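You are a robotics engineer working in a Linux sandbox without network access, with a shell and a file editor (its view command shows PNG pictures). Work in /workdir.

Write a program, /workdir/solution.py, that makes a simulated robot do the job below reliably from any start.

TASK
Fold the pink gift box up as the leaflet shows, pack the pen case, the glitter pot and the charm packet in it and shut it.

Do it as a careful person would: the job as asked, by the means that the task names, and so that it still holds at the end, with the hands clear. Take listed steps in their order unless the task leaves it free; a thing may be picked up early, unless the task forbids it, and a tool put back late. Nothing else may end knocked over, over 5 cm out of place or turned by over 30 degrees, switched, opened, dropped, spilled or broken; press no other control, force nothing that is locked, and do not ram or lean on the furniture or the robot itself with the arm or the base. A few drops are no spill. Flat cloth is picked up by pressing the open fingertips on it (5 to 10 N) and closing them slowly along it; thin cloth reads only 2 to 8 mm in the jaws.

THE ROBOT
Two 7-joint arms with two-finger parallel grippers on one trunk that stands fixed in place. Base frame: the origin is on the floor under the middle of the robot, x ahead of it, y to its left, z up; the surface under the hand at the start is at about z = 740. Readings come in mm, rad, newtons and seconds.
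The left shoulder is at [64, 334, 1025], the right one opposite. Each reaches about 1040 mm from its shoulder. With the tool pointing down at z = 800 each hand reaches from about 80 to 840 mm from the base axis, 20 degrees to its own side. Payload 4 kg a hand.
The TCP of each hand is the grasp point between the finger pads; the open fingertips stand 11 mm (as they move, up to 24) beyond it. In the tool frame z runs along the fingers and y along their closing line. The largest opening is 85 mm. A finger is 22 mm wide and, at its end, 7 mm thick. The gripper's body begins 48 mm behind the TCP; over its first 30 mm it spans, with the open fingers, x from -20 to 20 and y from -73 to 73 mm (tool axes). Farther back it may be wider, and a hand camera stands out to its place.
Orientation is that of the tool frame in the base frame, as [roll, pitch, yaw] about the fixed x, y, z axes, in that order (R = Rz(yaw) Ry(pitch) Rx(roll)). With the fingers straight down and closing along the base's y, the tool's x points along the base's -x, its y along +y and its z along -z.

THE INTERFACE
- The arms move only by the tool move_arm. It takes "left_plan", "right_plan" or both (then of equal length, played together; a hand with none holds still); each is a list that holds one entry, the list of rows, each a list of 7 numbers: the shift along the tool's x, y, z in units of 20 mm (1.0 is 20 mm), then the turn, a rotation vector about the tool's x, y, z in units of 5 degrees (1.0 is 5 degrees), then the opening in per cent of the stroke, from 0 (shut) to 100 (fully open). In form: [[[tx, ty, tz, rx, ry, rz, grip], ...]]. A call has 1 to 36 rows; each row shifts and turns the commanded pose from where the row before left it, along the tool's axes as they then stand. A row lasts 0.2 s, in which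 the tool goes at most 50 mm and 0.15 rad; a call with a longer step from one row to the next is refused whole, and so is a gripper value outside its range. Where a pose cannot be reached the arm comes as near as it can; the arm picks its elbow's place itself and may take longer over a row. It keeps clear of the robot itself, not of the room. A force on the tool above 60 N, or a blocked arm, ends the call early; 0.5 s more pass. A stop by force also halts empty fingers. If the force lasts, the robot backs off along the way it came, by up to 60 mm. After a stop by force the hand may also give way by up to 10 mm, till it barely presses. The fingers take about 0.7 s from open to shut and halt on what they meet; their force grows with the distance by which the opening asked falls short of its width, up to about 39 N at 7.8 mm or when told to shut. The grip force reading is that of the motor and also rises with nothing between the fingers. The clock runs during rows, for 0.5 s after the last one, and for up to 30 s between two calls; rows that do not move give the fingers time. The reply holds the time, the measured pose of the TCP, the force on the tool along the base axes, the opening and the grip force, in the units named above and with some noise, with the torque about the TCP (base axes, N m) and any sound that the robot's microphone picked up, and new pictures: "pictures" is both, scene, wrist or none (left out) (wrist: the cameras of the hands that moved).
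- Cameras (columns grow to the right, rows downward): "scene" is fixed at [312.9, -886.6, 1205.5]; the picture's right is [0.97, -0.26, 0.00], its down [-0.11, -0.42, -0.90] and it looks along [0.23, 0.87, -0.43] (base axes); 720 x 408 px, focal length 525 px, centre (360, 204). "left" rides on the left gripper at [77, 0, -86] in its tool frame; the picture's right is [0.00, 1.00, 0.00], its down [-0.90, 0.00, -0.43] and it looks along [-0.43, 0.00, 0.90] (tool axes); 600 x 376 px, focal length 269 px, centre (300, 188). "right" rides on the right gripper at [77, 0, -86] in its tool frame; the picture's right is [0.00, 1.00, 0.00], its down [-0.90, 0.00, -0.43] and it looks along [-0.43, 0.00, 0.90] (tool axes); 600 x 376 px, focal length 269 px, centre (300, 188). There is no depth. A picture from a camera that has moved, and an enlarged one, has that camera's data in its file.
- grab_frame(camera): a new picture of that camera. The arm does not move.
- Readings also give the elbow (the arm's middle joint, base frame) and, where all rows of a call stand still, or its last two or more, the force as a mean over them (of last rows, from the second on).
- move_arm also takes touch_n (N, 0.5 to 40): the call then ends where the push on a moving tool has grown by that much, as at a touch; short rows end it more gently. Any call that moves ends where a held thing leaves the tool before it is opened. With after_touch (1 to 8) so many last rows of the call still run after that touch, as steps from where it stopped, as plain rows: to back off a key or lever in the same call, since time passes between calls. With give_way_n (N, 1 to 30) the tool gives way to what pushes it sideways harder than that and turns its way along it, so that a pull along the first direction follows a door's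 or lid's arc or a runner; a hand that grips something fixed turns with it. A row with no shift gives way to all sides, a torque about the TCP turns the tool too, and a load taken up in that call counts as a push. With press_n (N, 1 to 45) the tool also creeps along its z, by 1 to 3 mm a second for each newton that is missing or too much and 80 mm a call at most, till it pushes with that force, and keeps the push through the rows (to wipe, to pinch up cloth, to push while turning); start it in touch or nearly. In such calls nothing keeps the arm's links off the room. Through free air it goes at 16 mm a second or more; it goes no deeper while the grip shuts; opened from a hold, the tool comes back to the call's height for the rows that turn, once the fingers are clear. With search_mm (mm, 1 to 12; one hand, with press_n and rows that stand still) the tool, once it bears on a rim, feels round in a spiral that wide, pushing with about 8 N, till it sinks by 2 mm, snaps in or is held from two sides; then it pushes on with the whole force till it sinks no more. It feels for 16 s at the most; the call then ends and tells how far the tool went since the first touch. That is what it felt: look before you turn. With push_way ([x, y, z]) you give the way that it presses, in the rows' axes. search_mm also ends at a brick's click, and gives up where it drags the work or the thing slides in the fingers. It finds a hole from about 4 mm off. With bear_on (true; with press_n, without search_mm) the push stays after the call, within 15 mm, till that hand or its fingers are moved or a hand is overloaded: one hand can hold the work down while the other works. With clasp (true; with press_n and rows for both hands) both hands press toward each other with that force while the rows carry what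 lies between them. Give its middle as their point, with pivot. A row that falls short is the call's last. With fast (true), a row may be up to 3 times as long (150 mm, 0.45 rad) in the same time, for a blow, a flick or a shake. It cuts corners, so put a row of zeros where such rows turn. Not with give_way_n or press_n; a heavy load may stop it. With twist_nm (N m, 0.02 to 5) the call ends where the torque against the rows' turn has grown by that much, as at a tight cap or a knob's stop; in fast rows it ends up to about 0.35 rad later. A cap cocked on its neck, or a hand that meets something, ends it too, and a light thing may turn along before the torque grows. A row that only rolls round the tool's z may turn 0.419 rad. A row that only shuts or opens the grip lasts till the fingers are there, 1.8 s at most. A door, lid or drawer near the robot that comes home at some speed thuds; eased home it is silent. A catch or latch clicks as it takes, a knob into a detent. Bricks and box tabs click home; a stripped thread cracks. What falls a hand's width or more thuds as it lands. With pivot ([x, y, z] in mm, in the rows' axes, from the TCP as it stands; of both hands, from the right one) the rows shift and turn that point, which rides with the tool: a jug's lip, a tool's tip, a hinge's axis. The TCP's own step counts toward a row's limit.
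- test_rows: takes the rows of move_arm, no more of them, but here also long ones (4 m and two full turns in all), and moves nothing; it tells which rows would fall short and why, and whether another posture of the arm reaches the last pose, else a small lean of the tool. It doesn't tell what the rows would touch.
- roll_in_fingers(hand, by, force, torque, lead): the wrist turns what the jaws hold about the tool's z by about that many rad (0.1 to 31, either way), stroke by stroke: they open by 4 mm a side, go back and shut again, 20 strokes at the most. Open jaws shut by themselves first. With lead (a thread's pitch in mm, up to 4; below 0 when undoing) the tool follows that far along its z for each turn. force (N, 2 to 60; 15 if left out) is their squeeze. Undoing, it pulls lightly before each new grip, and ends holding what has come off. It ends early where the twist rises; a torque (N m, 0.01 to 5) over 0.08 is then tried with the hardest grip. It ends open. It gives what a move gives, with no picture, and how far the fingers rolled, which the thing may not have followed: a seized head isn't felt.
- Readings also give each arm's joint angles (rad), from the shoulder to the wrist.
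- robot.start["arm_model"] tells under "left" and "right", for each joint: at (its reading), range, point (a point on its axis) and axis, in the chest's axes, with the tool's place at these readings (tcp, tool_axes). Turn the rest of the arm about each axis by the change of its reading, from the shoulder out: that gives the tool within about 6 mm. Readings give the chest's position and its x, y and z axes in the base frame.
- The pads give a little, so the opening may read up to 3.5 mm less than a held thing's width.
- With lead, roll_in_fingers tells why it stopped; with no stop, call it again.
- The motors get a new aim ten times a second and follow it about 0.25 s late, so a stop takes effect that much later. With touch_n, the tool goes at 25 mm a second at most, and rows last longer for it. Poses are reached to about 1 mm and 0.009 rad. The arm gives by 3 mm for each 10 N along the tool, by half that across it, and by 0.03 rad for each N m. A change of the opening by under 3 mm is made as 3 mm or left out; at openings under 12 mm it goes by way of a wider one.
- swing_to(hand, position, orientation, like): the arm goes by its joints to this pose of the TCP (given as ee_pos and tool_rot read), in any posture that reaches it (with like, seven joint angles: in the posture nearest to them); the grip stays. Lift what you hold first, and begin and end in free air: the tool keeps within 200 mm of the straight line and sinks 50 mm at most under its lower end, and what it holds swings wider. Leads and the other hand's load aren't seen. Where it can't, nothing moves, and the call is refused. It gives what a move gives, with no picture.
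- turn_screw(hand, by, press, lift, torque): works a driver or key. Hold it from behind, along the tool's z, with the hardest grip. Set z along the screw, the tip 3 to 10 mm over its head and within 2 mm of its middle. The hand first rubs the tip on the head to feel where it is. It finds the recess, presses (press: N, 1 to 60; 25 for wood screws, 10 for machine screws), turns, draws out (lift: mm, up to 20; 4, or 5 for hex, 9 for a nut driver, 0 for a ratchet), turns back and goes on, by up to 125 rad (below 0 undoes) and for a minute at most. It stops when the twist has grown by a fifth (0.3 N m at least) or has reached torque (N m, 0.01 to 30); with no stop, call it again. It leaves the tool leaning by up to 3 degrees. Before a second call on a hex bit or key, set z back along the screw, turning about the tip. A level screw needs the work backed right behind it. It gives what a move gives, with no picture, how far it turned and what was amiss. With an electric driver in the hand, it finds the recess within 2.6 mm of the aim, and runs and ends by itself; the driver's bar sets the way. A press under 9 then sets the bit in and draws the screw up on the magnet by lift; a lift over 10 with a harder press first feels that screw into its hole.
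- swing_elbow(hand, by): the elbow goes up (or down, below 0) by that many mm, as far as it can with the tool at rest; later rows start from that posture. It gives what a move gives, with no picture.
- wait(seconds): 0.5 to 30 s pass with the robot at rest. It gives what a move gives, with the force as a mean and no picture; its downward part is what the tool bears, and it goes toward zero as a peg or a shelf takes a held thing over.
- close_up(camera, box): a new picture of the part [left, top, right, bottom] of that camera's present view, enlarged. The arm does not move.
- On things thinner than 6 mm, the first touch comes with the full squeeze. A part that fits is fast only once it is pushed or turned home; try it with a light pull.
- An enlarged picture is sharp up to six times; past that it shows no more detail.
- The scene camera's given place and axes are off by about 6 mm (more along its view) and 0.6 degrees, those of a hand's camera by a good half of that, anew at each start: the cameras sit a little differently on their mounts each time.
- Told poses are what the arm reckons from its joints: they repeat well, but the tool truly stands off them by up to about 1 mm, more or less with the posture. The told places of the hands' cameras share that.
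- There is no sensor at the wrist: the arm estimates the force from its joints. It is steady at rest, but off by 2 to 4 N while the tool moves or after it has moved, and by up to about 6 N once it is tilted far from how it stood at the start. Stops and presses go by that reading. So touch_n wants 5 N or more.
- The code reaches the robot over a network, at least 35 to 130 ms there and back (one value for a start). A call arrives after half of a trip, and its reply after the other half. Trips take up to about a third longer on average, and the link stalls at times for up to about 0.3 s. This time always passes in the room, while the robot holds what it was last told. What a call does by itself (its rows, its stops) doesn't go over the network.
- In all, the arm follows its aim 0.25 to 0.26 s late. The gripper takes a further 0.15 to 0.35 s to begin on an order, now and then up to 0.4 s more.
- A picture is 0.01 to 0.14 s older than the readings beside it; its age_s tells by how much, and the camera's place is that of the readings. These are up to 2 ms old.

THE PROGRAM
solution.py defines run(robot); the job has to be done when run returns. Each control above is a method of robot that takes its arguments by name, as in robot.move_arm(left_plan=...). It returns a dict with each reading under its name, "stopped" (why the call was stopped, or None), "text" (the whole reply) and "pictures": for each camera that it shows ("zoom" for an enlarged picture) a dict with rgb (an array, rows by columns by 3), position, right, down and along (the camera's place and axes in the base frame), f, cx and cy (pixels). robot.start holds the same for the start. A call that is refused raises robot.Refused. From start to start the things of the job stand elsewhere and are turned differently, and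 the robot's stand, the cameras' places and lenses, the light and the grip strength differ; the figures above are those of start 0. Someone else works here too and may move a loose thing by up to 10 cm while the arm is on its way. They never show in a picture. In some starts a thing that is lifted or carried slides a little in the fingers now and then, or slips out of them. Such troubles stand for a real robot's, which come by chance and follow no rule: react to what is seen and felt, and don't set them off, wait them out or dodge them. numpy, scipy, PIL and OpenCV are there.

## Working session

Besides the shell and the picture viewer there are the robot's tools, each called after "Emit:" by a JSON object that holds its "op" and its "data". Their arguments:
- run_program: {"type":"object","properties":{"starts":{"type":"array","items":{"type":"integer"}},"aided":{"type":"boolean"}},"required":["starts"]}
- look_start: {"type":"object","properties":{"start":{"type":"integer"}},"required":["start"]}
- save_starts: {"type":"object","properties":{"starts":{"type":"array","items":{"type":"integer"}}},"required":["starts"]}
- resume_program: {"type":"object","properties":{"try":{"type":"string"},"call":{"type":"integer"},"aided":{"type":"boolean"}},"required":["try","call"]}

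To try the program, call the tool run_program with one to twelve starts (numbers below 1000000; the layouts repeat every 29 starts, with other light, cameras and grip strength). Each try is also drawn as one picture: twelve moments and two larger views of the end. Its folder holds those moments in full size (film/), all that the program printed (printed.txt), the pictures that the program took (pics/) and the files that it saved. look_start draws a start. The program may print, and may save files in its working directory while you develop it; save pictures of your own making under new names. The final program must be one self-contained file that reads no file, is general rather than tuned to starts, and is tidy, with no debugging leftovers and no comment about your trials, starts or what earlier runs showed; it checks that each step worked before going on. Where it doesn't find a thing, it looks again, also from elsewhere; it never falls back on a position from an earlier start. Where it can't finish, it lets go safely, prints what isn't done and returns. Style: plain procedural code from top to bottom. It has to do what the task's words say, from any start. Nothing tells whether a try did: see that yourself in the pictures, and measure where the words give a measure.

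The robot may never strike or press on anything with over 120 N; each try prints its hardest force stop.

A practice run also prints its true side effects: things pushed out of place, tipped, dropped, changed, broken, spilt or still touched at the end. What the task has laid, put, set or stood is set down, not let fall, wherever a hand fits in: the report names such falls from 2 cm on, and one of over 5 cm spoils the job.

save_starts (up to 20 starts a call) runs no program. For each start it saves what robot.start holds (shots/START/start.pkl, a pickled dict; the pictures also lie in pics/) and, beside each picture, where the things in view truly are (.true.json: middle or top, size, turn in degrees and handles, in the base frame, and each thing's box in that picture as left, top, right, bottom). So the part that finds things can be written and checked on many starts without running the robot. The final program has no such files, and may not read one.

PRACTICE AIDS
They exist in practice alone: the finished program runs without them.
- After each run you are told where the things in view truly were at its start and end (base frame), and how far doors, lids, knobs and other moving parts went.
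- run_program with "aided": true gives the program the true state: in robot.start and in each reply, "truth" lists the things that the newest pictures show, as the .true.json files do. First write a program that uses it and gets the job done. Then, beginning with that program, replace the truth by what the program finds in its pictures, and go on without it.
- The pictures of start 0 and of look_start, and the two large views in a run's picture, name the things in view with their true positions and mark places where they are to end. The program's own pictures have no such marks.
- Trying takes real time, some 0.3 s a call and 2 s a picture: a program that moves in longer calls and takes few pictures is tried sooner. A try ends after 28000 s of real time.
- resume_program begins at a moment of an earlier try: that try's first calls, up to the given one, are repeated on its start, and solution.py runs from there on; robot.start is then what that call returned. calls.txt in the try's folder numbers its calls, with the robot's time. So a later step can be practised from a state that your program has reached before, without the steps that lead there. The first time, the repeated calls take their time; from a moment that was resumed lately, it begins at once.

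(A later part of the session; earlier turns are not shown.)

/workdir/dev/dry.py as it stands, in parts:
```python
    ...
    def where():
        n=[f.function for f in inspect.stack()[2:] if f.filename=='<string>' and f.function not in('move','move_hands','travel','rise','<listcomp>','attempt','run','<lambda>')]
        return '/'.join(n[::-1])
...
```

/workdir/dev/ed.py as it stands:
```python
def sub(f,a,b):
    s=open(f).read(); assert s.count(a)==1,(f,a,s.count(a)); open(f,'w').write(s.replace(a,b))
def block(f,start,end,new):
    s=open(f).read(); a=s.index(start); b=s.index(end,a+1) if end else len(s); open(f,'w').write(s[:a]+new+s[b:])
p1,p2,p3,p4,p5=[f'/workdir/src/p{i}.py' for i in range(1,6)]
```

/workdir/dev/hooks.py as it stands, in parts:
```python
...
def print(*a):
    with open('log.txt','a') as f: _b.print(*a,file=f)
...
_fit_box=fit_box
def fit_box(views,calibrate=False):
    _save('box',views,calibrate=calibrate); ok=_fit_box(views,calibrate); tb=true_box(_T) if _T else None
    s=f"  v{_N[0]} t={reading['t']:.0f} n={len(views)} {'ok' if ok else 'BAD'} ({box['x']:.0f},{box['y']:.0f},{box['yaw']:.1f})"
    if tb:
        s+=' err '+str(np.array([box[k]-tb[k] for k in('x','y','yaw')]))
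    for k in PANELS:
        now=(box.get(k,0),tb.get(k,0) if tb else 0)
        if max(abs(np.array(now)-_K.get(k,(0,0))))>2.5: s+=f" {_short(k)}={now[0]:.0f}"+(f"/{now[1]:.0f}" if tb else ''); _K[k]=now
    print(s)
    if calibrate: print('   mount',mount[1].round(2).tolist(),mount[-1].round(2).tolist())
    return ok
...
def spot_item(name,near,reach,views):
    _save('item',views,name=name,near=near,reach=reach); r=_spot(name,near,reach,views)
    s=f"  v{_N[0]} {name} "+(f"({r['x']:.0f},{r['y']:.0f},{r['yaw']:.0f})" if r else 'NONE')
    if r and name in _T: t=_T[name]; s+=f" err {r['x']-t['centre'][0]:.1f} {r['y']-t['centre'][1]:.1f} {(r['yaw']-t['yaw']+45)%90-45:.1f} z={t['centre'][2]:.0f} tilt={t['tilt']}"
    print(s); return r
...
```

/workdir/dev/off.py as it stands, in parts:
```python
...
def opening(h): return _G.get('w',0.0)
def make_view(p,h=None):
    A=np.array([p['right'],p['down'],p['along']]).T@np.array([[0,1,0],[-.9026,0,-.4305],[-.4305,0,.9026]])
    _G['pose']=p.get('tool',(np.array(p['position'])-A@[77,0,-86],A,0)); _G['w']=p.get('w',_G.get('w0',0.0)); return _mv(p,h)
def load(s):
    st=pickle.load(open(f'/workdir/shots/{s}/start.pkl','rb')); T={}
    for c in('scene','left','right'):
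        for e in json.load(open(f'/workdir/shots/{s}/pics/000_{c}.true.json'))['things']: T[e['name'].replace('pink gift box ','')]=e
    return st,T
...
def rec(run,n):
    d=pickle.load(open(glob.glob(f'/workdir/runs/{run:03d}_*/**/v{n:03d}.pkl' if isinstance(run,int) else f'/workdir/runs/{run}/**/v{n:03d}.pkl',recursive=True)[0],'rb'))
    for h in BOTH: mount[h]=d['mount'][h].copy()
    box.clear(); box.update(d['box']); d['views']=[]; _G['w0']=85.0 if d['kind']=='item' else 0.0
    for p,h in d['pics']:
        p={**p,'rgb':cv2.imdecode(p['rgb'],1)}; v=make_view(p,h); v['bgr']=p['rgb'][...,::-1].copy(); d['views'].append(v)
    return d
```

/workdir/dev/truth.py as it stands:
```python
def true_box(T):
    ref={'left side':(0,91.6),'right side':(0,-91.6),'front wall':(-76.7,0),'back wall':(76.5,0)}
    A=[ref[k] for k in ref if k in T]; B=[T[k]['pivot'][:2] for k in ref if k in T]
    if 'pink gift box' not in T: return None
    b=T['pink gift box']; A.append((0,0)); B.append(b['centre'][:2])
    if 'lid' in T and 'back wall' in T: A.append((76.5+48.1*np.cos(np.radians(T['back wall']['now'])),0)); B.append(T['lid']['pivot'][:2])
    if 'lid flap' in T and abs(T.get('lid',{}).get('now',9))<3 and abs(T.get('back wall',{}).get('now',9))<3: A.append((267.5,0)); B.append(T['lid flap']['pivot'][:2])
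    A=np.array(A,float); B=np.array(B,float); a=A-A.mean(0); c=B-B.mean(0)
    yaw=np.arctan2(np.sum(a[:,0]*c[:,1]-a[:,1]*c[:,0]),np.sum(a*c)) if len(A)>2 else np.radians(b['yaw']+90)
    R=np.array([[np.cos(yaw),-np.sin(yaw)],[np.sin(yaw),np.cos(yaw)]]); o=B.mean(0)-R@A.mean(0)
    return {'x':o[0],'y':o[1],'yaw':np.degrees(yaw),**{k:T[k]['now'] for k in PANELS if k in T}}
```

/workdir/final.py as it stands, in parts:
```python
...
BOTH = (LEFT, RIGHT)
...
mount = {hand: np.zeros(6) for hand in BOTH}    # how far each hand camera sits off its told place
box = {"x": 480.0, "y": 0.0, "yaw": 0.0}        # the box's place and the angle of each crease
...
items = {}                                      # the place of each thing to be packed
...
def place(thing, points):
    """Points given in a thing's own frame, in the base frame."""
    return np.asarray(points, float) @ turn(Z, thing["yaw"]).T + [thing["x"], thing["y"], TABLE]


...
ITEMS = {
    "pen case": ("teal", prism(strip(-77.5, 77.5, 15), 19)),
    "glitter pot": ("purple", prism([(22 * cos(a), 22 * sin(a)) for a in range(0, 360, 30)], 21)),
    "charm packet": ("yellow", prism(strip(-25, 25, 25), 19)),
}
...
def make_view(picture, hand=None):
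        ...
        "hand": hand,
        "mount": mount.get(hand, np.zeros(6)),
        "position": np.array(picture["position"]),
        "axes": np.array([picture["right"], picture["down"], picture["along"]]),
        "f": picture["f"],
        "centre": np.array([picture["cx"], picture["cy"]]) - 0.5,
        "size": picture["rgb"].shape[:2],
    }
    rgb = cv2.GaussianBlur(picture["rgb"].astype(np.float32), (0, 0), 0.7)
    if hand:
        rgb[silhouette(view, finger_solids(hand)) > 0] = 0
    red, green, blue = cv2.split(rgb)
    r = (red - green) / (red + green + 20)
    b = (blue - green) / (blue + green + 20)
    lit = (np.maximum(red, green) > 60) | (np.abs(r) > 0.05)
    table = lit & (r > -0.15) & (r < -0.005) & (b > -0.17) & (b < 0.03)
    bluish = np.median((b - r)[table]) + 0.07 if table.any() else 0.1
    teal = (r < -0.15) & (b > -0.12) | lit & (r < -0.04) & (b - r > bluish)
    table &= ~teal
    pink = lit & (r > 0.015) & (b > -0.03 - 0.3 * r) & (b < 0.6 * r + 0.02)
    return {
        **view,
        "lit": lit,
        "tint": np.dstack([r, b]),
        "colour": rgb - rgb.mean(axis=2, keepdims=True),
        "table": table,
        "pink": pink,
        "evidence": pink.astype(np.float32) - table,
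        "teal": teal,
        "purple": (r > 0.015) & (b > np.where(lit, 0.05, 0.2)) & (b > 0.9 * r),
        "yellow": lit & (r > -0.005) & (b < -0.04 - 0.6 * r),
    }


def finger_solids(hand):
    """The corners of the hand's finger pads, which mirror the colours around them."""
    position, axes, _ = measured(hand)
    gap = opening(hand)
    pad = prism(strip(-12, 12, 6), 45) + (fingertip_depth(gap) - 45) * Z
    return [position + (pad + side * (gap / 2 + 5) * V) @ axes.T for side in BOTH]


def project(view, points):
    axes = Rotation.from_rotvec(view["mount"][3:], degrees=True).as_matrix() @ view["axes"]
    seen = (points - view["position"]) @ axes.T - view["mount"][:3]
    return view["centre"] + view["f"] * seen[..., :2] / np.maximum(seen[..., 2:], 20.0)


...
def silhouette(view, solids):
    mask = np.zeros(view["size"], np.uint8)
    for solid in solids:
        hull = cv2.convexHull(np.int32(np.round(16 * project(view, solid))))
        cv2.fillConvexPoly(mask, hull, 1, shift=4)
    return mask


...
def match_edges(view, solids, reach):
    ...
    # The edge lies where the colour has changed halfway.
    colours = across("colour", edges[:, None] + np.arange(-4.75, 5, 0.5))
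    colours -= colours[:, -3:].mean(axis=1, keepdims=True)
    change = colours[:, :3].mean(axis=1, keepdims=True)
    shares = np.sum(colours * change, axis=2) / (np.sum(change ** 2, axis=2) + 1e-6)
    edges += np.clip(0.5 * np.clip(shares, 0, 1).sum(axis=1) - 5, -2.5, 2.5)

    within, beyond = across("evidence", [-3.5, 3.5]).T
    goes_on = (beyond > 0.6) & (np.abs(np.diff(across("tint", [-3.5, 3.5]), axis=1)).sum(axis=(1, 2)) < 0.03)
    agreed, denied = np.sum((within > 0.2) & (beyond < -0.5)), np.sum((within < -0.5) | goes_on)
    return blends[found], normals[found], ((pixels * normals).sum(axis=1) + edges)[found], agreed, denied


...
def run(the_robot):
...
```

View /workdir/pics/a.png

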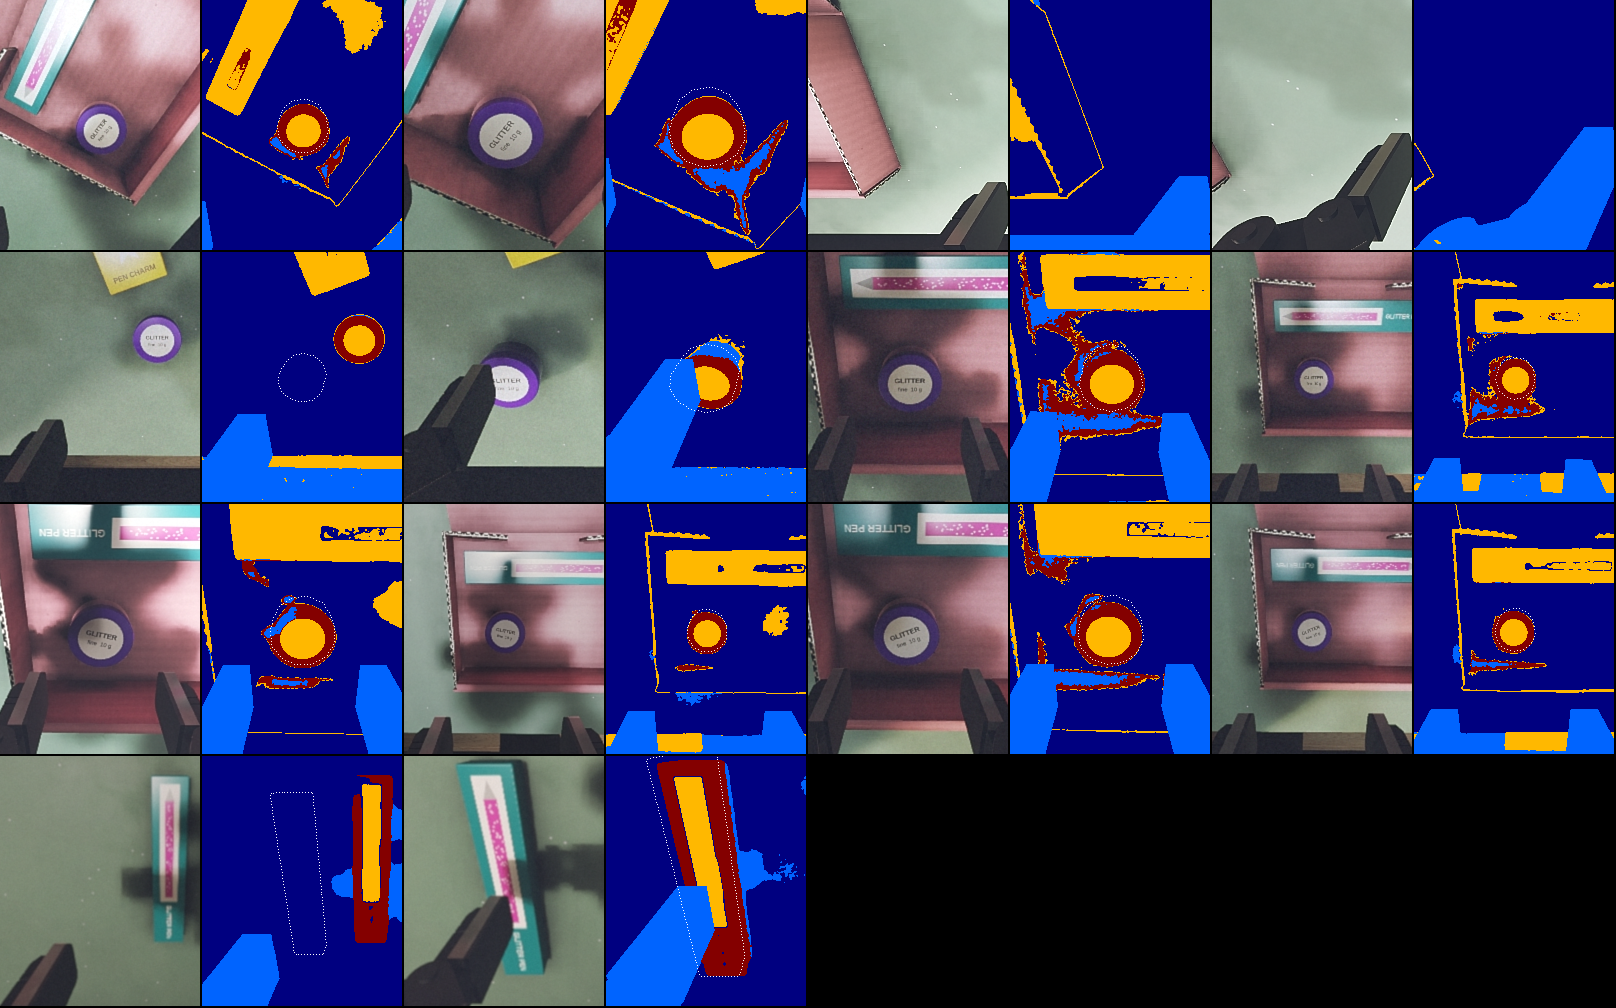

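```bash
cd /workdir && cat > dev/col.py <<'E'
exec(open('/workdir/dev/off.py').read())
import os
D={}
for dd in sorted(glob.glob('/workdir/runs/05[4]*')+glob.glob('/workdir/runs/04[123]*')):
    for f in sorted(glob.glob(dd+'/v*.pkl')):
        raw=pickle.load(open(f,'rb'))
        if raw['kind']!='item' or raw['reach']>100 and not raw['box'].get('back wall'): continue
        d=rec(os.path.basename(dd),int(f[-7:-4])); name=d['name']; t=d['T'].get(name)
        if not t or t['tilt']>3: continue
        ts={'x':t['centre'][0],'y':t['centre'][1],'yaw':t['yaw']+90*(name[0]=='p')}; c=ITEMS[name][1]
        v=d['views'][0 if raw['reach']>100 else -1]; rgb=cv2.GaussianBlur(v['bgr'][...,::-1].astype(np.float32),(0,0),1.0); h=c[:,2].max(); top=c[c[:,2]>0]+[0,0,t['centre'][2]-740-h/2]
        S=lambda p:silhouette(v,[place(ts,p)])>0
        L,W=c[:,0].max(),c[:,1].max(); sc=lambda k:top*[1-k/L,1-k/W,1]
        ok=rgb.sum(2)>0; fg=silhouette(v,finger_solids(v['hand']))>0; ok&=cv2.dilate(fg.astype(np.uint8),np.ones((25,25)))==0
        m={name[0]:S(sc(2))&~S(sc(4.5))&ok,('box' if t['centre'][2]>751.5 else 'tab'):S(c*[1+22/L,1+22/W,1])&~S(c*[1+6/L,1+6/W,1])&ok}
        key=(os.path.basename(dd)[9:],v['hand'])
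        D.setdefault(key,{}).setdefault('blk',[]).append(np.percentile(rgb.reshape(-1,3),0.5,axis=0)[None])
        for k,mm in m.items(): D[key].setdefault(k,[]).append(rgb[mm])
D={k:{n:np.vstack(x) for n,x in e.items()} for k,e in D.items()}
pickle.dump(D,open('/tmp/col.pkl','wb'))
f=lambda x:'%d,%d,%d'%tuple(x)
for k,e in list(D.items())[::2]:
    s=f"{k} blk {f(np.median(e['blk'],0))}"
    for n in('tab','box','p','g','c'):
        if n in e and len(e[n])>50:
            x=e[n]; y=x.sum(1); s+=f" |{n} "+' '.join(f(np.median(x[(y>=np.percentile(y,a))&(y<=np.percentile(y,b))],0)) for a,b in((1,8),(80,95)))
    print(s)
E
python3 dev/col.py
```

```text
('1', 1) blk 40,42,53 |tab 49,53,57 129,147,130 |box 43,45,53 215,170,176 |p 40,55,62 108,164,167 |g 145,104,191 217,186,222 |c 183,153,135 253,252,244
('6', 1) blk 35,36,44 |tab 46,48,52 138,149,129 |box 56,44,50 157,131,122 |p 36,51,55 119,149,145 |g 65,46,78 148,108,158
('2', 1) blk 34,37,47 |tab 52,59,61 123,144,128 |box 60,43,52 203,182,182 |p 39,67,71 91,170,167
('3', 1) blk 32,35,44 |tab 56,65,66 129,152,150 |box 51,42,51 154,121,134 |p 35,64,70 59,145,156
('5', 1) blk 36,39,46 |tab 45,52,53 135,158,136 |box 45,44,51 125,105,99 |p 37,53,57 58,154,149 |g 47,43,61 56,46,76
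('7', 1) blk 40,42,52 |tab 52,57,64 141,168,163 |box 45,43,54 161,134,139 |p 41,51,61 97,157,172 |g 60,47,85 185,155,223
('0', 1) blk 31,34,44 |tab 40,46,52 112,136,128 |box 48,42,52 139,107,109 |p 33,52,59 62,101,105 |g 51,42,71 117,87,158
('10', 1) blk 39,43,53 |tab 53,61,65 148,172,163 |box 69,56,66 184,151,161 |p 38,71,77 97,163,169 |g 75,56,117 109,77,167
('11', 1) blk 38,41,51 |tab 59,68,69 168,191,177 |box 46,42,53 176,133,138 |p 40,59,64 146,200,203 |g 58,44,86 96,64,151
('12', 1) blk 40,43,54 |tab 51,57,61 107,125,109 |box 59,51,62 165,134,127 |p 39,59,65 84,129,128 |g 60,49,79 141,100,190
('13', 1) blk 29,32,42 |tab 36,41,47 111,128,111 |box 49,41,50 166,122,120 |p 28,46,52 44,141,136
('4', 1) blk 32,35,45 |tab 33,38,46 146,165,163 |box 37,37,46 153,137,145 |p 32,40,49 85,147,156 |g 50,42,75 69,55,99
('8', 1) blk 30,35,45 |tab 41,48,53 134,152,138 |p 32,51,58 196,211,217
('9', 1) blk 43,42,49 |tab 69,73,71 185,200,183 |box 70,51,56 176,156,149 |p 46,58,62 135,199,199
```

```bash
cd /workdir && cat > /tmp/p.py <<'E'
import pickle,numpy as np,cv2
D=pickle.load(open('/tmp/col.pkl','rb')); rng=np.random.default_rng(0)
bins=[(6,14),(14,30),(30,70),(70,150),(150,210),(210,256)]; S=400
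ims=[np.full((S,S,3),255,np.uint8) for _ in bins]; col={'tab':(60,140,60),'box':(120,90,255),'p':(220,200,0),'g':(200,0,120),'c':(0,190,230)}
P=[]
for k,e in D.items():
    blk=np.median(e['blk'],0)
    for n in col:
        if n in e and len(e[n]):
            x=np.maximum(e[n]-blk,0)*255/(255-blk)
            for i,(a,b) in enumerate(bins):
                y=x[(x.max(1)>=a)&(x.max(1)<b)]; y=y[rng.permutation(len(y))[:min(120,len(y)//8)]]
                P+=[(i,(r-g)/(r+g+12),(bb-g)/(bb+g+12),n) for r,g,bb in y]
for i,im in enumerate(ims):
    for t in np.arange(-.6,.61,.1):
        p=int(S/2+t*S/1.3); c=(0,0,0) if abs(t)<.01 else (215,215,215); cv2.line(im,(p,0),(p,S),c); cv2.line(im,(0,p),(S,p),c)
    cv2.putText(im,str(bins[i]),(5,15),0,.5,(0,0,0))
for j in rng.permutation(len(P)):
    i,r,b,n=P[j]; x,y=int(S/2+r*S/1.3),int(S/2-b*S/1.3)
    if 0<=x<S and 0<=y<S: ims[i][y,x]=col[n]; ims[i][y,min(x+1,S-1)]=col[n]
cv2.imwrite('/workdir/pics/a.png',np.vstack([np.hstack(ims[:3]),np.hstack(ims[3:])]))
E
python3 /tmp/p.py
```

```text
(no output)
```

View /workdir/pics/a.png

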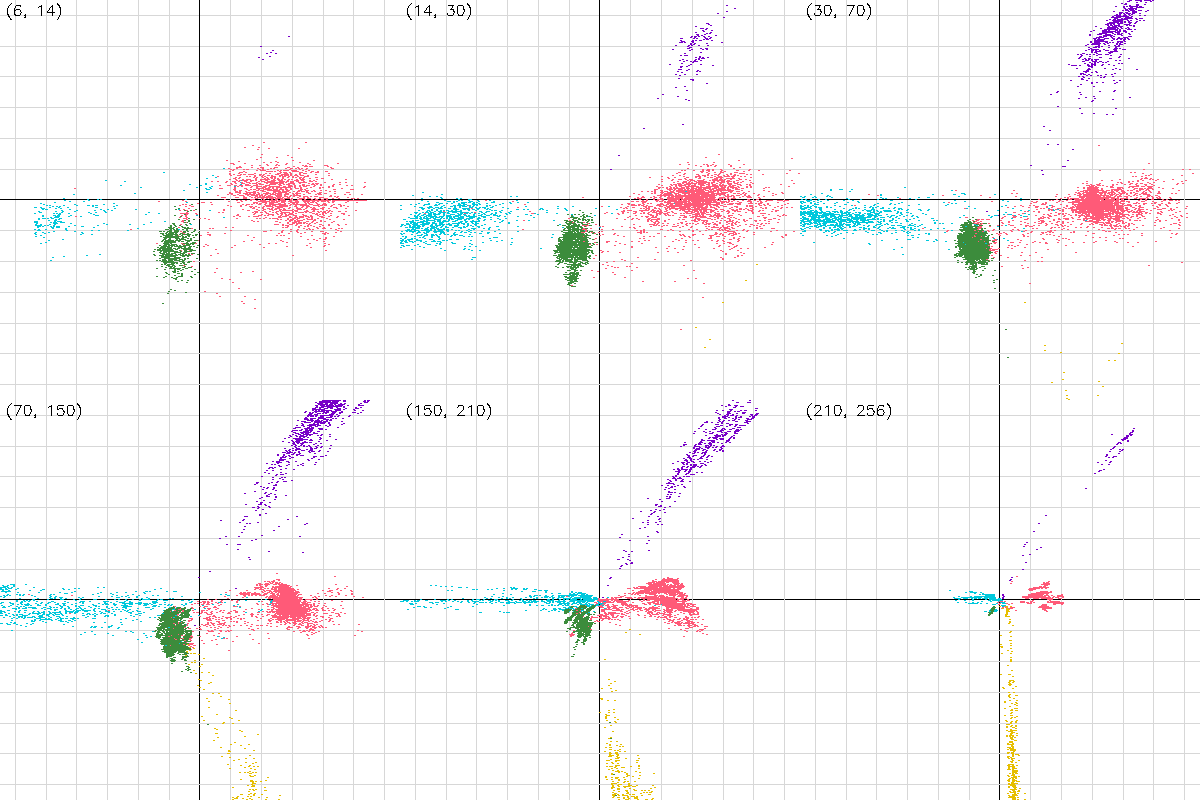

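```bash
cd /workdir && cat > dev/reg.py <<'E'
# vision regression over recorded pictures: reg.py box|item runs...
exec(open('/workdir/dev/off.py').read())
import os
from multiprocessing import Pool
kind=sys.argv[1]
def one(dd):
    M=None; E=[]; bad=[]; run=os.path.basename(dd); tag=run[1:3]+'/'+run[9:]
    for f in sorted(glob.glob(dd+'/v*.pkl')):
        raw=pickle.load(open(f,'rb')); n=int(f[-7:-4])
        if raw['kind']!=kind and not raw.get('calibrate'): continue
        if kind=='item' and (n>60): continue
        d=rec(run,n); T=d['T']
        if M is not None:
            for h in BOTH: mount[h][:]=M[h]
        if d['kind']=='item':
            t=T.get(d['name'])
            if not t or t['tilt']>3 or not d['views']: continue
            c=np.array([t['centre']]); px=[project(v,c)[0] for v in d['views']]
            seen=any(20<p[0]<580 and 15<p[1]<250 for p in px); moved=np.hypot(c[0,0]-d['near']['x'],c[0,1]-d['near']['y'])>12 and d['reach']<100
            r=spot_item(d['name'],d['near'],d['reach'],d['views'])
            if r:
                e=np.array([r['x']-c[0,0],r['y']-c[0,1],0 if d['name'][0]=='g' else (r['yaw']-t['yaw']+45)%90-45])
                if np.abs(e).max()>4: bad.append(f"{tag}:{n}{d['name'][0]}{'M'*int(moved)}={e.round().astype(int).tolist()}".replace(' ',''))
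                else: E.append(e)
            elif seen and not moved: bad.append(f"{tag}:{n}{d['name'][0]}")
            continue
        tb=true_box(T)
        if d['calibrate'] and M is not None: continue
        if not d['calibrate'] and(abs(box['yaw']-tb['yaw'])>5 or np.hypot(box['x']-tb['x'],box['y']-tb['y'])>12 or abs(tb.get('lid',0)-box.get('lid',0))>15): continue
        ok=fit_box(d['views'],d['calibrate'])
        if d['calibrate']: M={h:mount[h].copy() for h in BOTH}
        if kind=='box':
            if ok: E.append([box[k]-tb[k] for k in('x','y','yaw')])
            else: bad.append(f'{tag}:{n}')
    return E,bad
with Pool(2) as p: R=p.map(one,[d for r in sys.argv[2:] for d in sorted(glob.glob(f'/workdir/runs/{r}*'))],1)
E=np.array(sum((r[0] for r in R),[])); np.set_printoptions(precision=2)
print(kind,len(E),'mean',E.mean(0),'rms',np.sqrt((E**2).mean(0)),'p99',np.percentile(abs(E),99,axis=0),'bad',' '.join(sum((r[1] for r in R),[])))
E
export OMP_NUM_THREADS=1 OPENBLAS_NUM_THREADS=1; time python3 dev/reg.py box 054; time python3 dev/reg.py item 054 043
python3 - <<'E'
exec(open('/workdir/dev/ed.py').read())
block(p2,'''    rgb = cv2.GaussianBlur(picture["rgb"]''','''    return {
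        **view,''','''    rgb = true_colours(picture["rgb"])
    if hand:
        rgb[silhouette(view, finger_solids(hand)) > 0] = 0
    red, green, blue = cv2.split(rgb)
    r = (red - green) / (red + green + 20)
    b = (blue - green) / (blue + green + 20)
    lit = rgb.max(axis=2) > 28
    table = lit & (r > -0.17) & (r < -0.005) & (b > -0.28) & (b < 0.02)
    bluish = np.median((b - r)[table]) + 0.08 if table.any() else 0.1
    teal = (r < -0.2) & (b > 0.7 * r) | (green > 100) & (r < -0.04) & (b - r > bluish)
    table &= ~teal
    pink = (r > np.where(lit, 0.018, 0.12)) & (b > -0.05 - 0.3 * r) & (b < 0.5 * r + 0.02)
''')
sub(p2,'''(r > 0.015) & (b > np.where(lit, 0.05, 0.2)) & (b > 0.9 * r)''','''(r > 0.015) & (b > np.where(green > 100, 0.05, 0.2)) & (b > 0.9 * r)''')
sub(p2,'''(r > -0.005) & (b < -0.04 - 0.6 * r)''','''(r > -0.005) & (b < -0.06 - 0.8 * r)''')
sub(p2,'''def make_view''','''def true_colours(rgb):
    """The picture with its grain smoothed, most in the dark, and the tinted black level taken off."""
    sharp, smooth = (cv2.GaussianBlur(rgb.astype(np.float32), (0, 0), blur) for blur in (0.7, 2.0))
    black = np.float32(np.percentile(smooth, 0.5, axis=(0, 1)))
    dark = (smooth - black).max(axis=2, keepdims=True) < 25
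    return np.maximum(np.where(dark, smooth, sharp) - black, 0) * 255 / (255 - black)


def make_view''')
sub(p2,"sum(axis=(1, 2)) < 0.03)","sum(axis=(1, 2)) < 0.04)")
E
python3 dev/reg.py box 054; python3 dev/reg.py item 054 043
```

```text
box 282 mean [ 0.4  -0.03  0.13] rms [0.99 0.83 0.23] p99 [2.44 2.2  0.53] bad 
item 138 mean [-0.58  0.31  0.09] rms [1.23 1.25 0.38] p99 [3.08 2.78 1.31] bad 54/0:40g 54/0:41g 54/10:37g 54/11:39g=[-1,4,0] 54/11:42g 54/11:44g 54/11:46g 54/11:48g 54/11:51g 54/11:53g 54/11:55g 54/11:57g 54/12:37g 54/12:38g 54/12:39g=[-1,-4,0] 54/4:37g 54/6:39g 54/8:30p 54/8:31p 54/8:33p 54/8:34p 54/8:35p 54/8:36p=[-9,7,0] 54/8:37p 54/8:38p 54/8:39p 54/8:40p=[-1,5,8] 54/8:41p 54/8:42p 54/8:43p 54/8:46p 54/8:47p 54/8:48p 54/8:49p=[-9,7,0] 54/8:50p 54/8:51p 54/8:52p 54/8:53p=[-7,4,0] 54/8:54p 54/8:55p 54/8:56p 54/8:57p=[-9,6,1] 54/8:58p 54/8:59p 54/8:60p 43/5:34g 43/7:34g 43/7:35g
box 282 mean [ 0.41 -0.01  0.13] rms [0.98 0.88 0.23] p99 [2.49 2.27 0.55] bad 
item 185 mean [-0.63  0.25  0.09] rms [1.18 1.24 0.34] p99 [3.2  2.76 1.26] bad 54/11:39g=[-2,7,0]
real	1m30.508s
user	2m54.282s
sys	0m0.549s

real	1m44.188s
user	3m6.441s
sys	0m0.458s
```

```bash
cd /workdir && wc -l src/*.py && cat src/p1.py src/p3.py
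```

```text
  131 src/p1.py
  305 src/p2.py
  218 src/p3.py
  570 src/p4.py
   58 src/p5.py
 1282 total
"""Fold the pink gift box, pack the pen case, the glitter pot and the charm packet, and shut it.

Lengths are in mm and angles in degrees. The box frame lies on the table under the middle of the
box's base, with u toward the lid, v to the left and z up. A hand is named by its side, +1 or -1.
A pose is the TCP's position, the tool's axes and the opening of the fingers.
"""
import itertools
import re

import cv2
import numpy as np
from scipy.optimize import least_squares
from scipy.spatial.transform import Rotation

LEFT, RIGHT = 1, -1
BOTH = (LEFT, RIGHT)
NAME = {LEFT: "left", RIGHT: "right"}
U, V, Z = np.eye(3)
TABLE = 740.0
CARD = 2.8
STROKE = 85.0

robot = None
reading = {}                                    # the robot's latest reply
aim = {}                                        # each hand's commanded pose
mount = {hand: np.zeros(6) for hand in BOTH}    # how far each hand camera sits off its told place
box = {"x": 480.0, "y": 0.0, "yaw": 0.0}        # the box's place and the angle of each crease
doubts = []                                     # the angles to try for creases worked on since the last look
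felt = {}                                       # the force on each hand at the last look
home = {}                                       # where the box is to lie for the work in hand
items = {}                                      # the place of each thing to be packed


class Trouble(Exception):
    """A step did not work."""


# ---------------------------------------------------------------- geometry

def sin(angle):
    return np.sin(np.radians(angle))


def cos(angle):
    return np.cos(np.radians(angle))


def unit(vector):
    return vector / np.linalg.norm(vector)


def turn(axis, angle):
    return Rotation.from_rotvec(np.radians(angle) * axis).as_matrix()


def heading(angle):
    return cos(angle) * U + sin(angle) * V


def place(thing, points):
    """Points given in a thing's own frame, in the base frame."""
    return np.asarray(points, float) @ turn(Z, thing["yaw"]).T + [thing["x"], thing["y"], TABLE]


def local(thing, points):
    """Points given in the base frame, in a thing's own frame."""
    return (np.asarray(points, float) - place(thing, [0, 0, 0])) @ turn(Z, thing["yaw"])


def fingertip_depth(width):
    """How far the fingers' end stands beyond the TCP at that opening."""
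    return np.sqrt(57 ** 2 - (width / 2 - 6) ** 2) - 32.7


def strip(start, end, half_width):
    return [(start, -half_width), (end, -half_width), (end, half_width), (start, half_width)]


def prism(outline, height):
    return np.array([(u, v, z) for z in (0.0, height) for u, v in outline])


def cut_panels():
    """Each panel of the blank: its parent, a point of its crease, the way it extends, its outline."""
    panels = {
        "base": (None, (0, 0), U, strip(-76.7, 76.5, 91.6)),
        "front wall": ("base", (-76.7, 0), -U, strip(-76.7, -124.6, 93.0)),
        "wall top": ("front wall", (-124.6, 0), -U, strip(-124.6, -131.5, 89.0)),
        "inner wall": ("wall top", (-131.5, 0), -U, strip(-131.5, -177.0, 86.0)),
        "back wall": ("base", (76.5, 0), U, strip(76.5, 124.6, 91.5)),
        "lid": ("back wall", (124.6, 0), U, strip(124.6, 267.5, 87.5)),
        "lid flap": ("lid", (267.5, 0), U, [(267.5, -82), (307, -70.5), (307, 70.5), (267.5, 82)]),
    }
    side = [(-73.2, 91.6), (73.2, 91.6), (73.2, 139.6), (-73.2, 139.6)]
    front_ear = [(-73.2, 94), (-132.5, 94), (-132.5, 127), (-113, 137.5), (-73.2, 137.5)]
    back_ear = [(73.2, 95.5), (127.5, 95.5), (127.5, 127.5), (107.5, 137.5), (73.2, 137.5)]
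    wing = [(130, 86.7), (137, 102), (147, 111), (175, 127), (245, 127), (260, 86.7)]
    for s, name in NAME.items():
        mirror = np.array([1, s])
        panels[f"{name} side"] = ("base", (0, s * 91.6), s * V, side * mirror)
        panels[f"{name} front ear"] = (f"{name} side", (-73.2, 0), -U, front_ear * mirror)
        panels[f"{name} back ear"] = (f"{name} side", (73.2, 0), U, back_ear * mirror)
        panels[f"{name} lid wing"] = ("lid", (0, s * 86.7), s * V, wing * mirror)
    return panels


PANELS = cut_panels()

# Each thing to be packed: its colour, and its corners with the width to be gripped along v.
ITEMS = {
    "pen case": ("teal", prism(strip(-77.5, 77.5, 15), 19)),
    "glitter pot": ("purple", prism([(22 * cos(a), 22 * sin(a)) for a in range(0, 360, 30)], 21)),
    "charm packet": ("yellow", prism(strip(-25, 25, 25), 19)),
}

# Where each is to lie in the box, as (u, v).
SPOTS = {"pen case": (44, 0), "glitter pot": (-22, 38), "charm packet": (-22, -33)}


def box_solids(state):
    """The corners of each panel in the box frame, with the creases at the state's angles."""
    frames, solids = {None: (np.eye(3), np.zeros(3))}, []
    for name, (parent, crease_point, way, outline) in PANELS.items():
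        axes, shift = frames[parent]
        pivot = np.array([*crease_point, CARD / 2])
        bend = turn(np.cross(way, Z), state.get(name, 0.0))
        frames[name] = (axes @ bend, shift + axes @ (pivot - bend @ pivot))
        solids.append(prism(outline, CARD) @ frames[name][0].T + frames[name][1])
    return solids


# ---------------------------------------------------------------- moving

def tool(camera, way=U, lean=0.0):
    """Tool axes with the fingers down, the camera toward one side and the wrist leaning toward `way`."""
    z = -cos(lean) * Z - sin(lean) * unit(way)
    x = unit(camera - z * (camera @ z))
    return turn(Z, box["yaw"]) @ np.column_stack([x, np.cross(z, x), z])


def outward(hand, lean=0.0):
    """Tool axes with the camera and the wrist on the hand's own side, clear of the other hand."""
    return tool(hand * V, hand * V, lean)


def tip(point, axes, x=0.0, y=0.0, width=0.0):
    """The pose that brings the place (x, y) of the fingers' end to a point of the box frame."""
    return place(box, point) - axes @ [x, y, fingertip_depth(width)], axes, width


def against(point, way, axes):
    """The pose in which the shut fingertips, going along `way`, have just reached the point."""
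    along = np.abs(turn(Z, box["yaw"]) @ way @ axes)
    return tip(np.asarray(point) - way * (11 * along[0] + 7 * along[1]), axes)


def shifted(hand, shift=(0, 0, 0), width=None):
    """The hand's commanded pose, shifted along the box frame's axes."""
    position, axes, opening = aim[hand]
    return position + turn(Z, box["yaw"]) @ shift, axes, opening if width is None else width


def measured(hand):
    axes = Rotation.from_euler("xyz", reading[f"{NAME[hand]}_tool_rot"]).as_matrix()
    return np.array(reading[f"{NAME[hand]}_ee_pos"]), axes, aim[hand][2] if hand in aim else STROKE


def force(hand):
    """The force on the tool along the box frame's axes."""
    return np.array(reading[f"{NAME[hand]}_contact_force"]) @ turn(Z, box["yaw"])


def opening(hand):
    return reading[f"{NAME[hand]}_gripper_width"]


def note(reply):
    clicks = reading.get("clicks", 0) + reply["text"].count("click")
    reading.update(reply, clicks=clicks)


def stations(hand, poses, step):
    """The poses, one for each row, that take the hand through the given ones in straight lines."""
    path = [aim[hand]]
    for goal, goal_axes, width in poses:
        position, axes, _ = path[-1]
        twist = Rotation.from_matrix(axes.T @ goal_axes).as_rotvec(degrees=True)
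        count = int(np.ceil(max(np.linalg.norm(goal - position) / step, np.linalg.norm(twist) / 8, 1)))
        path += [(position + share * (goal - position),
                  axes @ Rotation.from_rotvec(share * twist, degrees=True).as_matrix(), width)
                 for share in np.arange(1, count + 1) / count]
    return path[1:]


def row_to(hand, pose):
    position, axes, _ = aim[hand]
    aim[hand] = pose
    twist = Rotation.from_matrix(axes.T @ pose[1]).as_rotvec(degrees=True)
    return np.r_[axes.T @ (pose[0] - position) / 20, twist / 5, 100 * pose[2] / STROKE].round(6).tolist()


def move_hands(paths, step=40, still=0, **options):
    """Take each hand through its poses, at most `step` a row, and rest for `still` rows.

    Card that merely brushes both fingers passes for a lost grip, so the move goes on after such a stop."""
    paths = {hand: stations(hand, poses, step) for hand, poses in paths.items()}
    length = max(map(len, paths.values())) + still
    paths = {hand: path + path[-1:] * (length - len(path)) for hand, path in paths.items()}
    for first in range(0, length, 36):
        plans = {f"{NAME[hand]}_plan": [[row_to(hand, pose) for pose in path[first:first + 36]]]
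                 for hand, path in paths.items()}
        note(robot.move_arm(**plans, pictures="none", **options))
        if reading["stopped"] or "out of reach" in reading["text"]:
            meant = {hand: paths.get(hand, [aim[hand]] * length) for hand in BOTH}
            aim.update({hand: measured(hand) for hand in BOTH})
            lost = re.search(r"row (\d+).*held thing left", reading["stopped"] or "")
            if not lost:
                raise Trouble(f"a move ended early: {reading['stopped'] or 'out of reach'}")
            done = min(first + int(lost[1]), length - 1)
            return move_hands({hand: path[done:] for hand, path in meant.items()}, step=step, still=2, **options)


def move(hand, poses, **options):
    move_hands({hand: poses}, **options)


def wait(seconds):
    note(robot.wait(seconds=seconds))


def arm_tool(hand, joints):
    """The TCP's position and the tool's axes at these joint angles."""
    model = robot.start["arm_model"][NAME[hand]]
    position, axes = np.array(model["tcp"]), np.array(model["tool_axes"]).T
    bends = Rotation.from_rotvec(np.array(model["axis"]) * (joints - model["at"])[:, None]).as_matrix()
    for bend, point in zip(bends[::-1], model["point"][::-1]):
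        position, axes = point + bend @ (position - point), bend @ axes
    chest = np.array(robot.start["chest axes"]).T
    return robot.start["chest position"] + chest @ position, chest @ axes


def posture(hand, pose):
    """Joint angles for the pose, elbow up and away from the limits, and how badly they serve."""
    low, high = np.array(robot.start["arm_model"][NAME[hand]]["range"]).T

    def misfit(joints):
        position, axes = arm_tool(hand, joints)
        twist = Rotation.from_matrix(axes @ pose[1].T).as_rotvec()
        strain = ((2 * joints - low - high) / (high - low)) ** 6
        return np.r_[(position - pose[0]) / 10, 30 * twist, 0.3 * joints[2], 0.3 * strain]

    best = min((least_squares(misfit, [0.6, 0.4, 0, 1.5, 0, 1.2, roll], bounds=(low, high), max_nfev=40)
                for roll in (-2, 2)), key=lambda result: result.cost)
    return best.x, best.cost


def rise(hand, height=130):
    """Draw the hand straight up till its fingertips are that high over the table."""
    lift = TABLE + height + 24 - aim[hand][0][2]
    if lift > 5:
        move(hand, [shifted(hand, lift * Z)])


def travel(hand, pose):
    """Swing the empty hand through free air to a pose high over the table."""
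    if np.allclose(np.c_[pose[:2]], np.c_[aim[hand][:2]], atol=0.01) and pose[2] == aim[hand][2]:
        return
    rise(hand)
    if abs(pose[2] - aim[hand][2]) > 1:
        move(hand, [shifted(hand, width=pose[2])])
    try:
        note(robot.swing_to(hand=NAME[hand], position=pose[0].tolist(), like=posture(hand, pose)[0].tolist(),
                            orientation=Rotation.from_matrix(pose[1]).as_euler("xyz").tolist()))
    except robot.Refused as refusal:
        raise Trouble(f"the {NAME[hand]} arm has no way there: {refusal}")
    aim[hand] = pose
    if reading["stopped"]:
        aim.update({hand: measured(hand) for hand in BOTH})
        raise Trouble(f"a swing ended early: {reading['stopped']}")


def take_views(hands):
    return [make_view(robot.grab_frame(camera=NAME[hand])["pictures"][NAME[hand]], hand) for hand in hands]


def go_to_look(hands, u, aside=110):
    """Bring the hands high over their own sides of the box, their cameras on the place u along it."""
    square = turn(Z, -box["yaw"])
    for hand in hands:
        rise(hand)
    for hand in sorted(hands, key=lambda hand: hand * (aim[hand][0][1] - box["y"])):
        travel(hand, tip(u * U + square @ [0, hand * aside, 260], square @ outward(hand, 7 + aside / 14)))


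def look(hands, u, aside=110):
    """Find the box anew, from other places too if need be. Tells how far it lies from where it was."""
    before = dict(box)
    for further in (0, -70, 70):
        go_to_look(hands, u + further, aside)
        if locate_box(take_views(hands)):
            return np.linalg.norm(local(before, place(box, [100, 0, 0])) - [100, 0, 0])
    raise Trouble("the box is not to be made out")


def look_at_held(hand, u):
    if look([hand], u) > 15:
        raise Trouble("the box has been moved")


def come_down(hand, above, pose):
    """Bring the working hand gently to the held box, which must not have been pushed since the last look."""
    move(hand, [above])
    move(hand, [pose], still=2, touch_n=10)
    if np.linalg.norm((force(-hand) - felt[-hand])[:2]) > 8:
        raise Trouble("the box has been pushed")


def hold(hand, point, axes, push, u):
    """Press the shut fingertips on a point of the box with that force, then look with the other hand."""
    point = np.array(point, float)
    travel(hand, against(point * [1, 1, 0] + 130 * Z, -Z, axes))
    move(hand, [against(point + 6 * Z, -Z, axes)], still=2, touch_n=10)
    rest = force(hand)
    move(hand, [against(point - 9 * Z, -Z, axes)], step=3, still=2)
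    for share in (0.7, 1.0, 1.0):
        correction = 0.5 * (force(hand) - rest - share * push * Z)
        move(hand, [shifted(hand, np.clip(correction, -10, 10))], step=4, still=2)
    look_at_held(-hand, u)


def ease_off(hand):
    """Take a holding hand's force off along the way it was put on."""
    move(hand, [(measured(hand)[0] + 6 * Z, *aim[hand][1:])], step=8)


def let_go(hand):
    """Open fingers that hold something, take the hand's force off and lift the hand."""
    if opening(hand) > aim[hand][2] + 1:
        move(hand, [shifted(hand, width=min(opening(hand) + 15, STROKE))], still=4)
    ease_off(hand)
    rise(hand)


def finish_holding(hand, u):
    """Take the working hand away, then the one that holds the box, and look at the result."""
    go_to_look([hand], u)
    let_go(-hand)
    look(BOTH, u)
```

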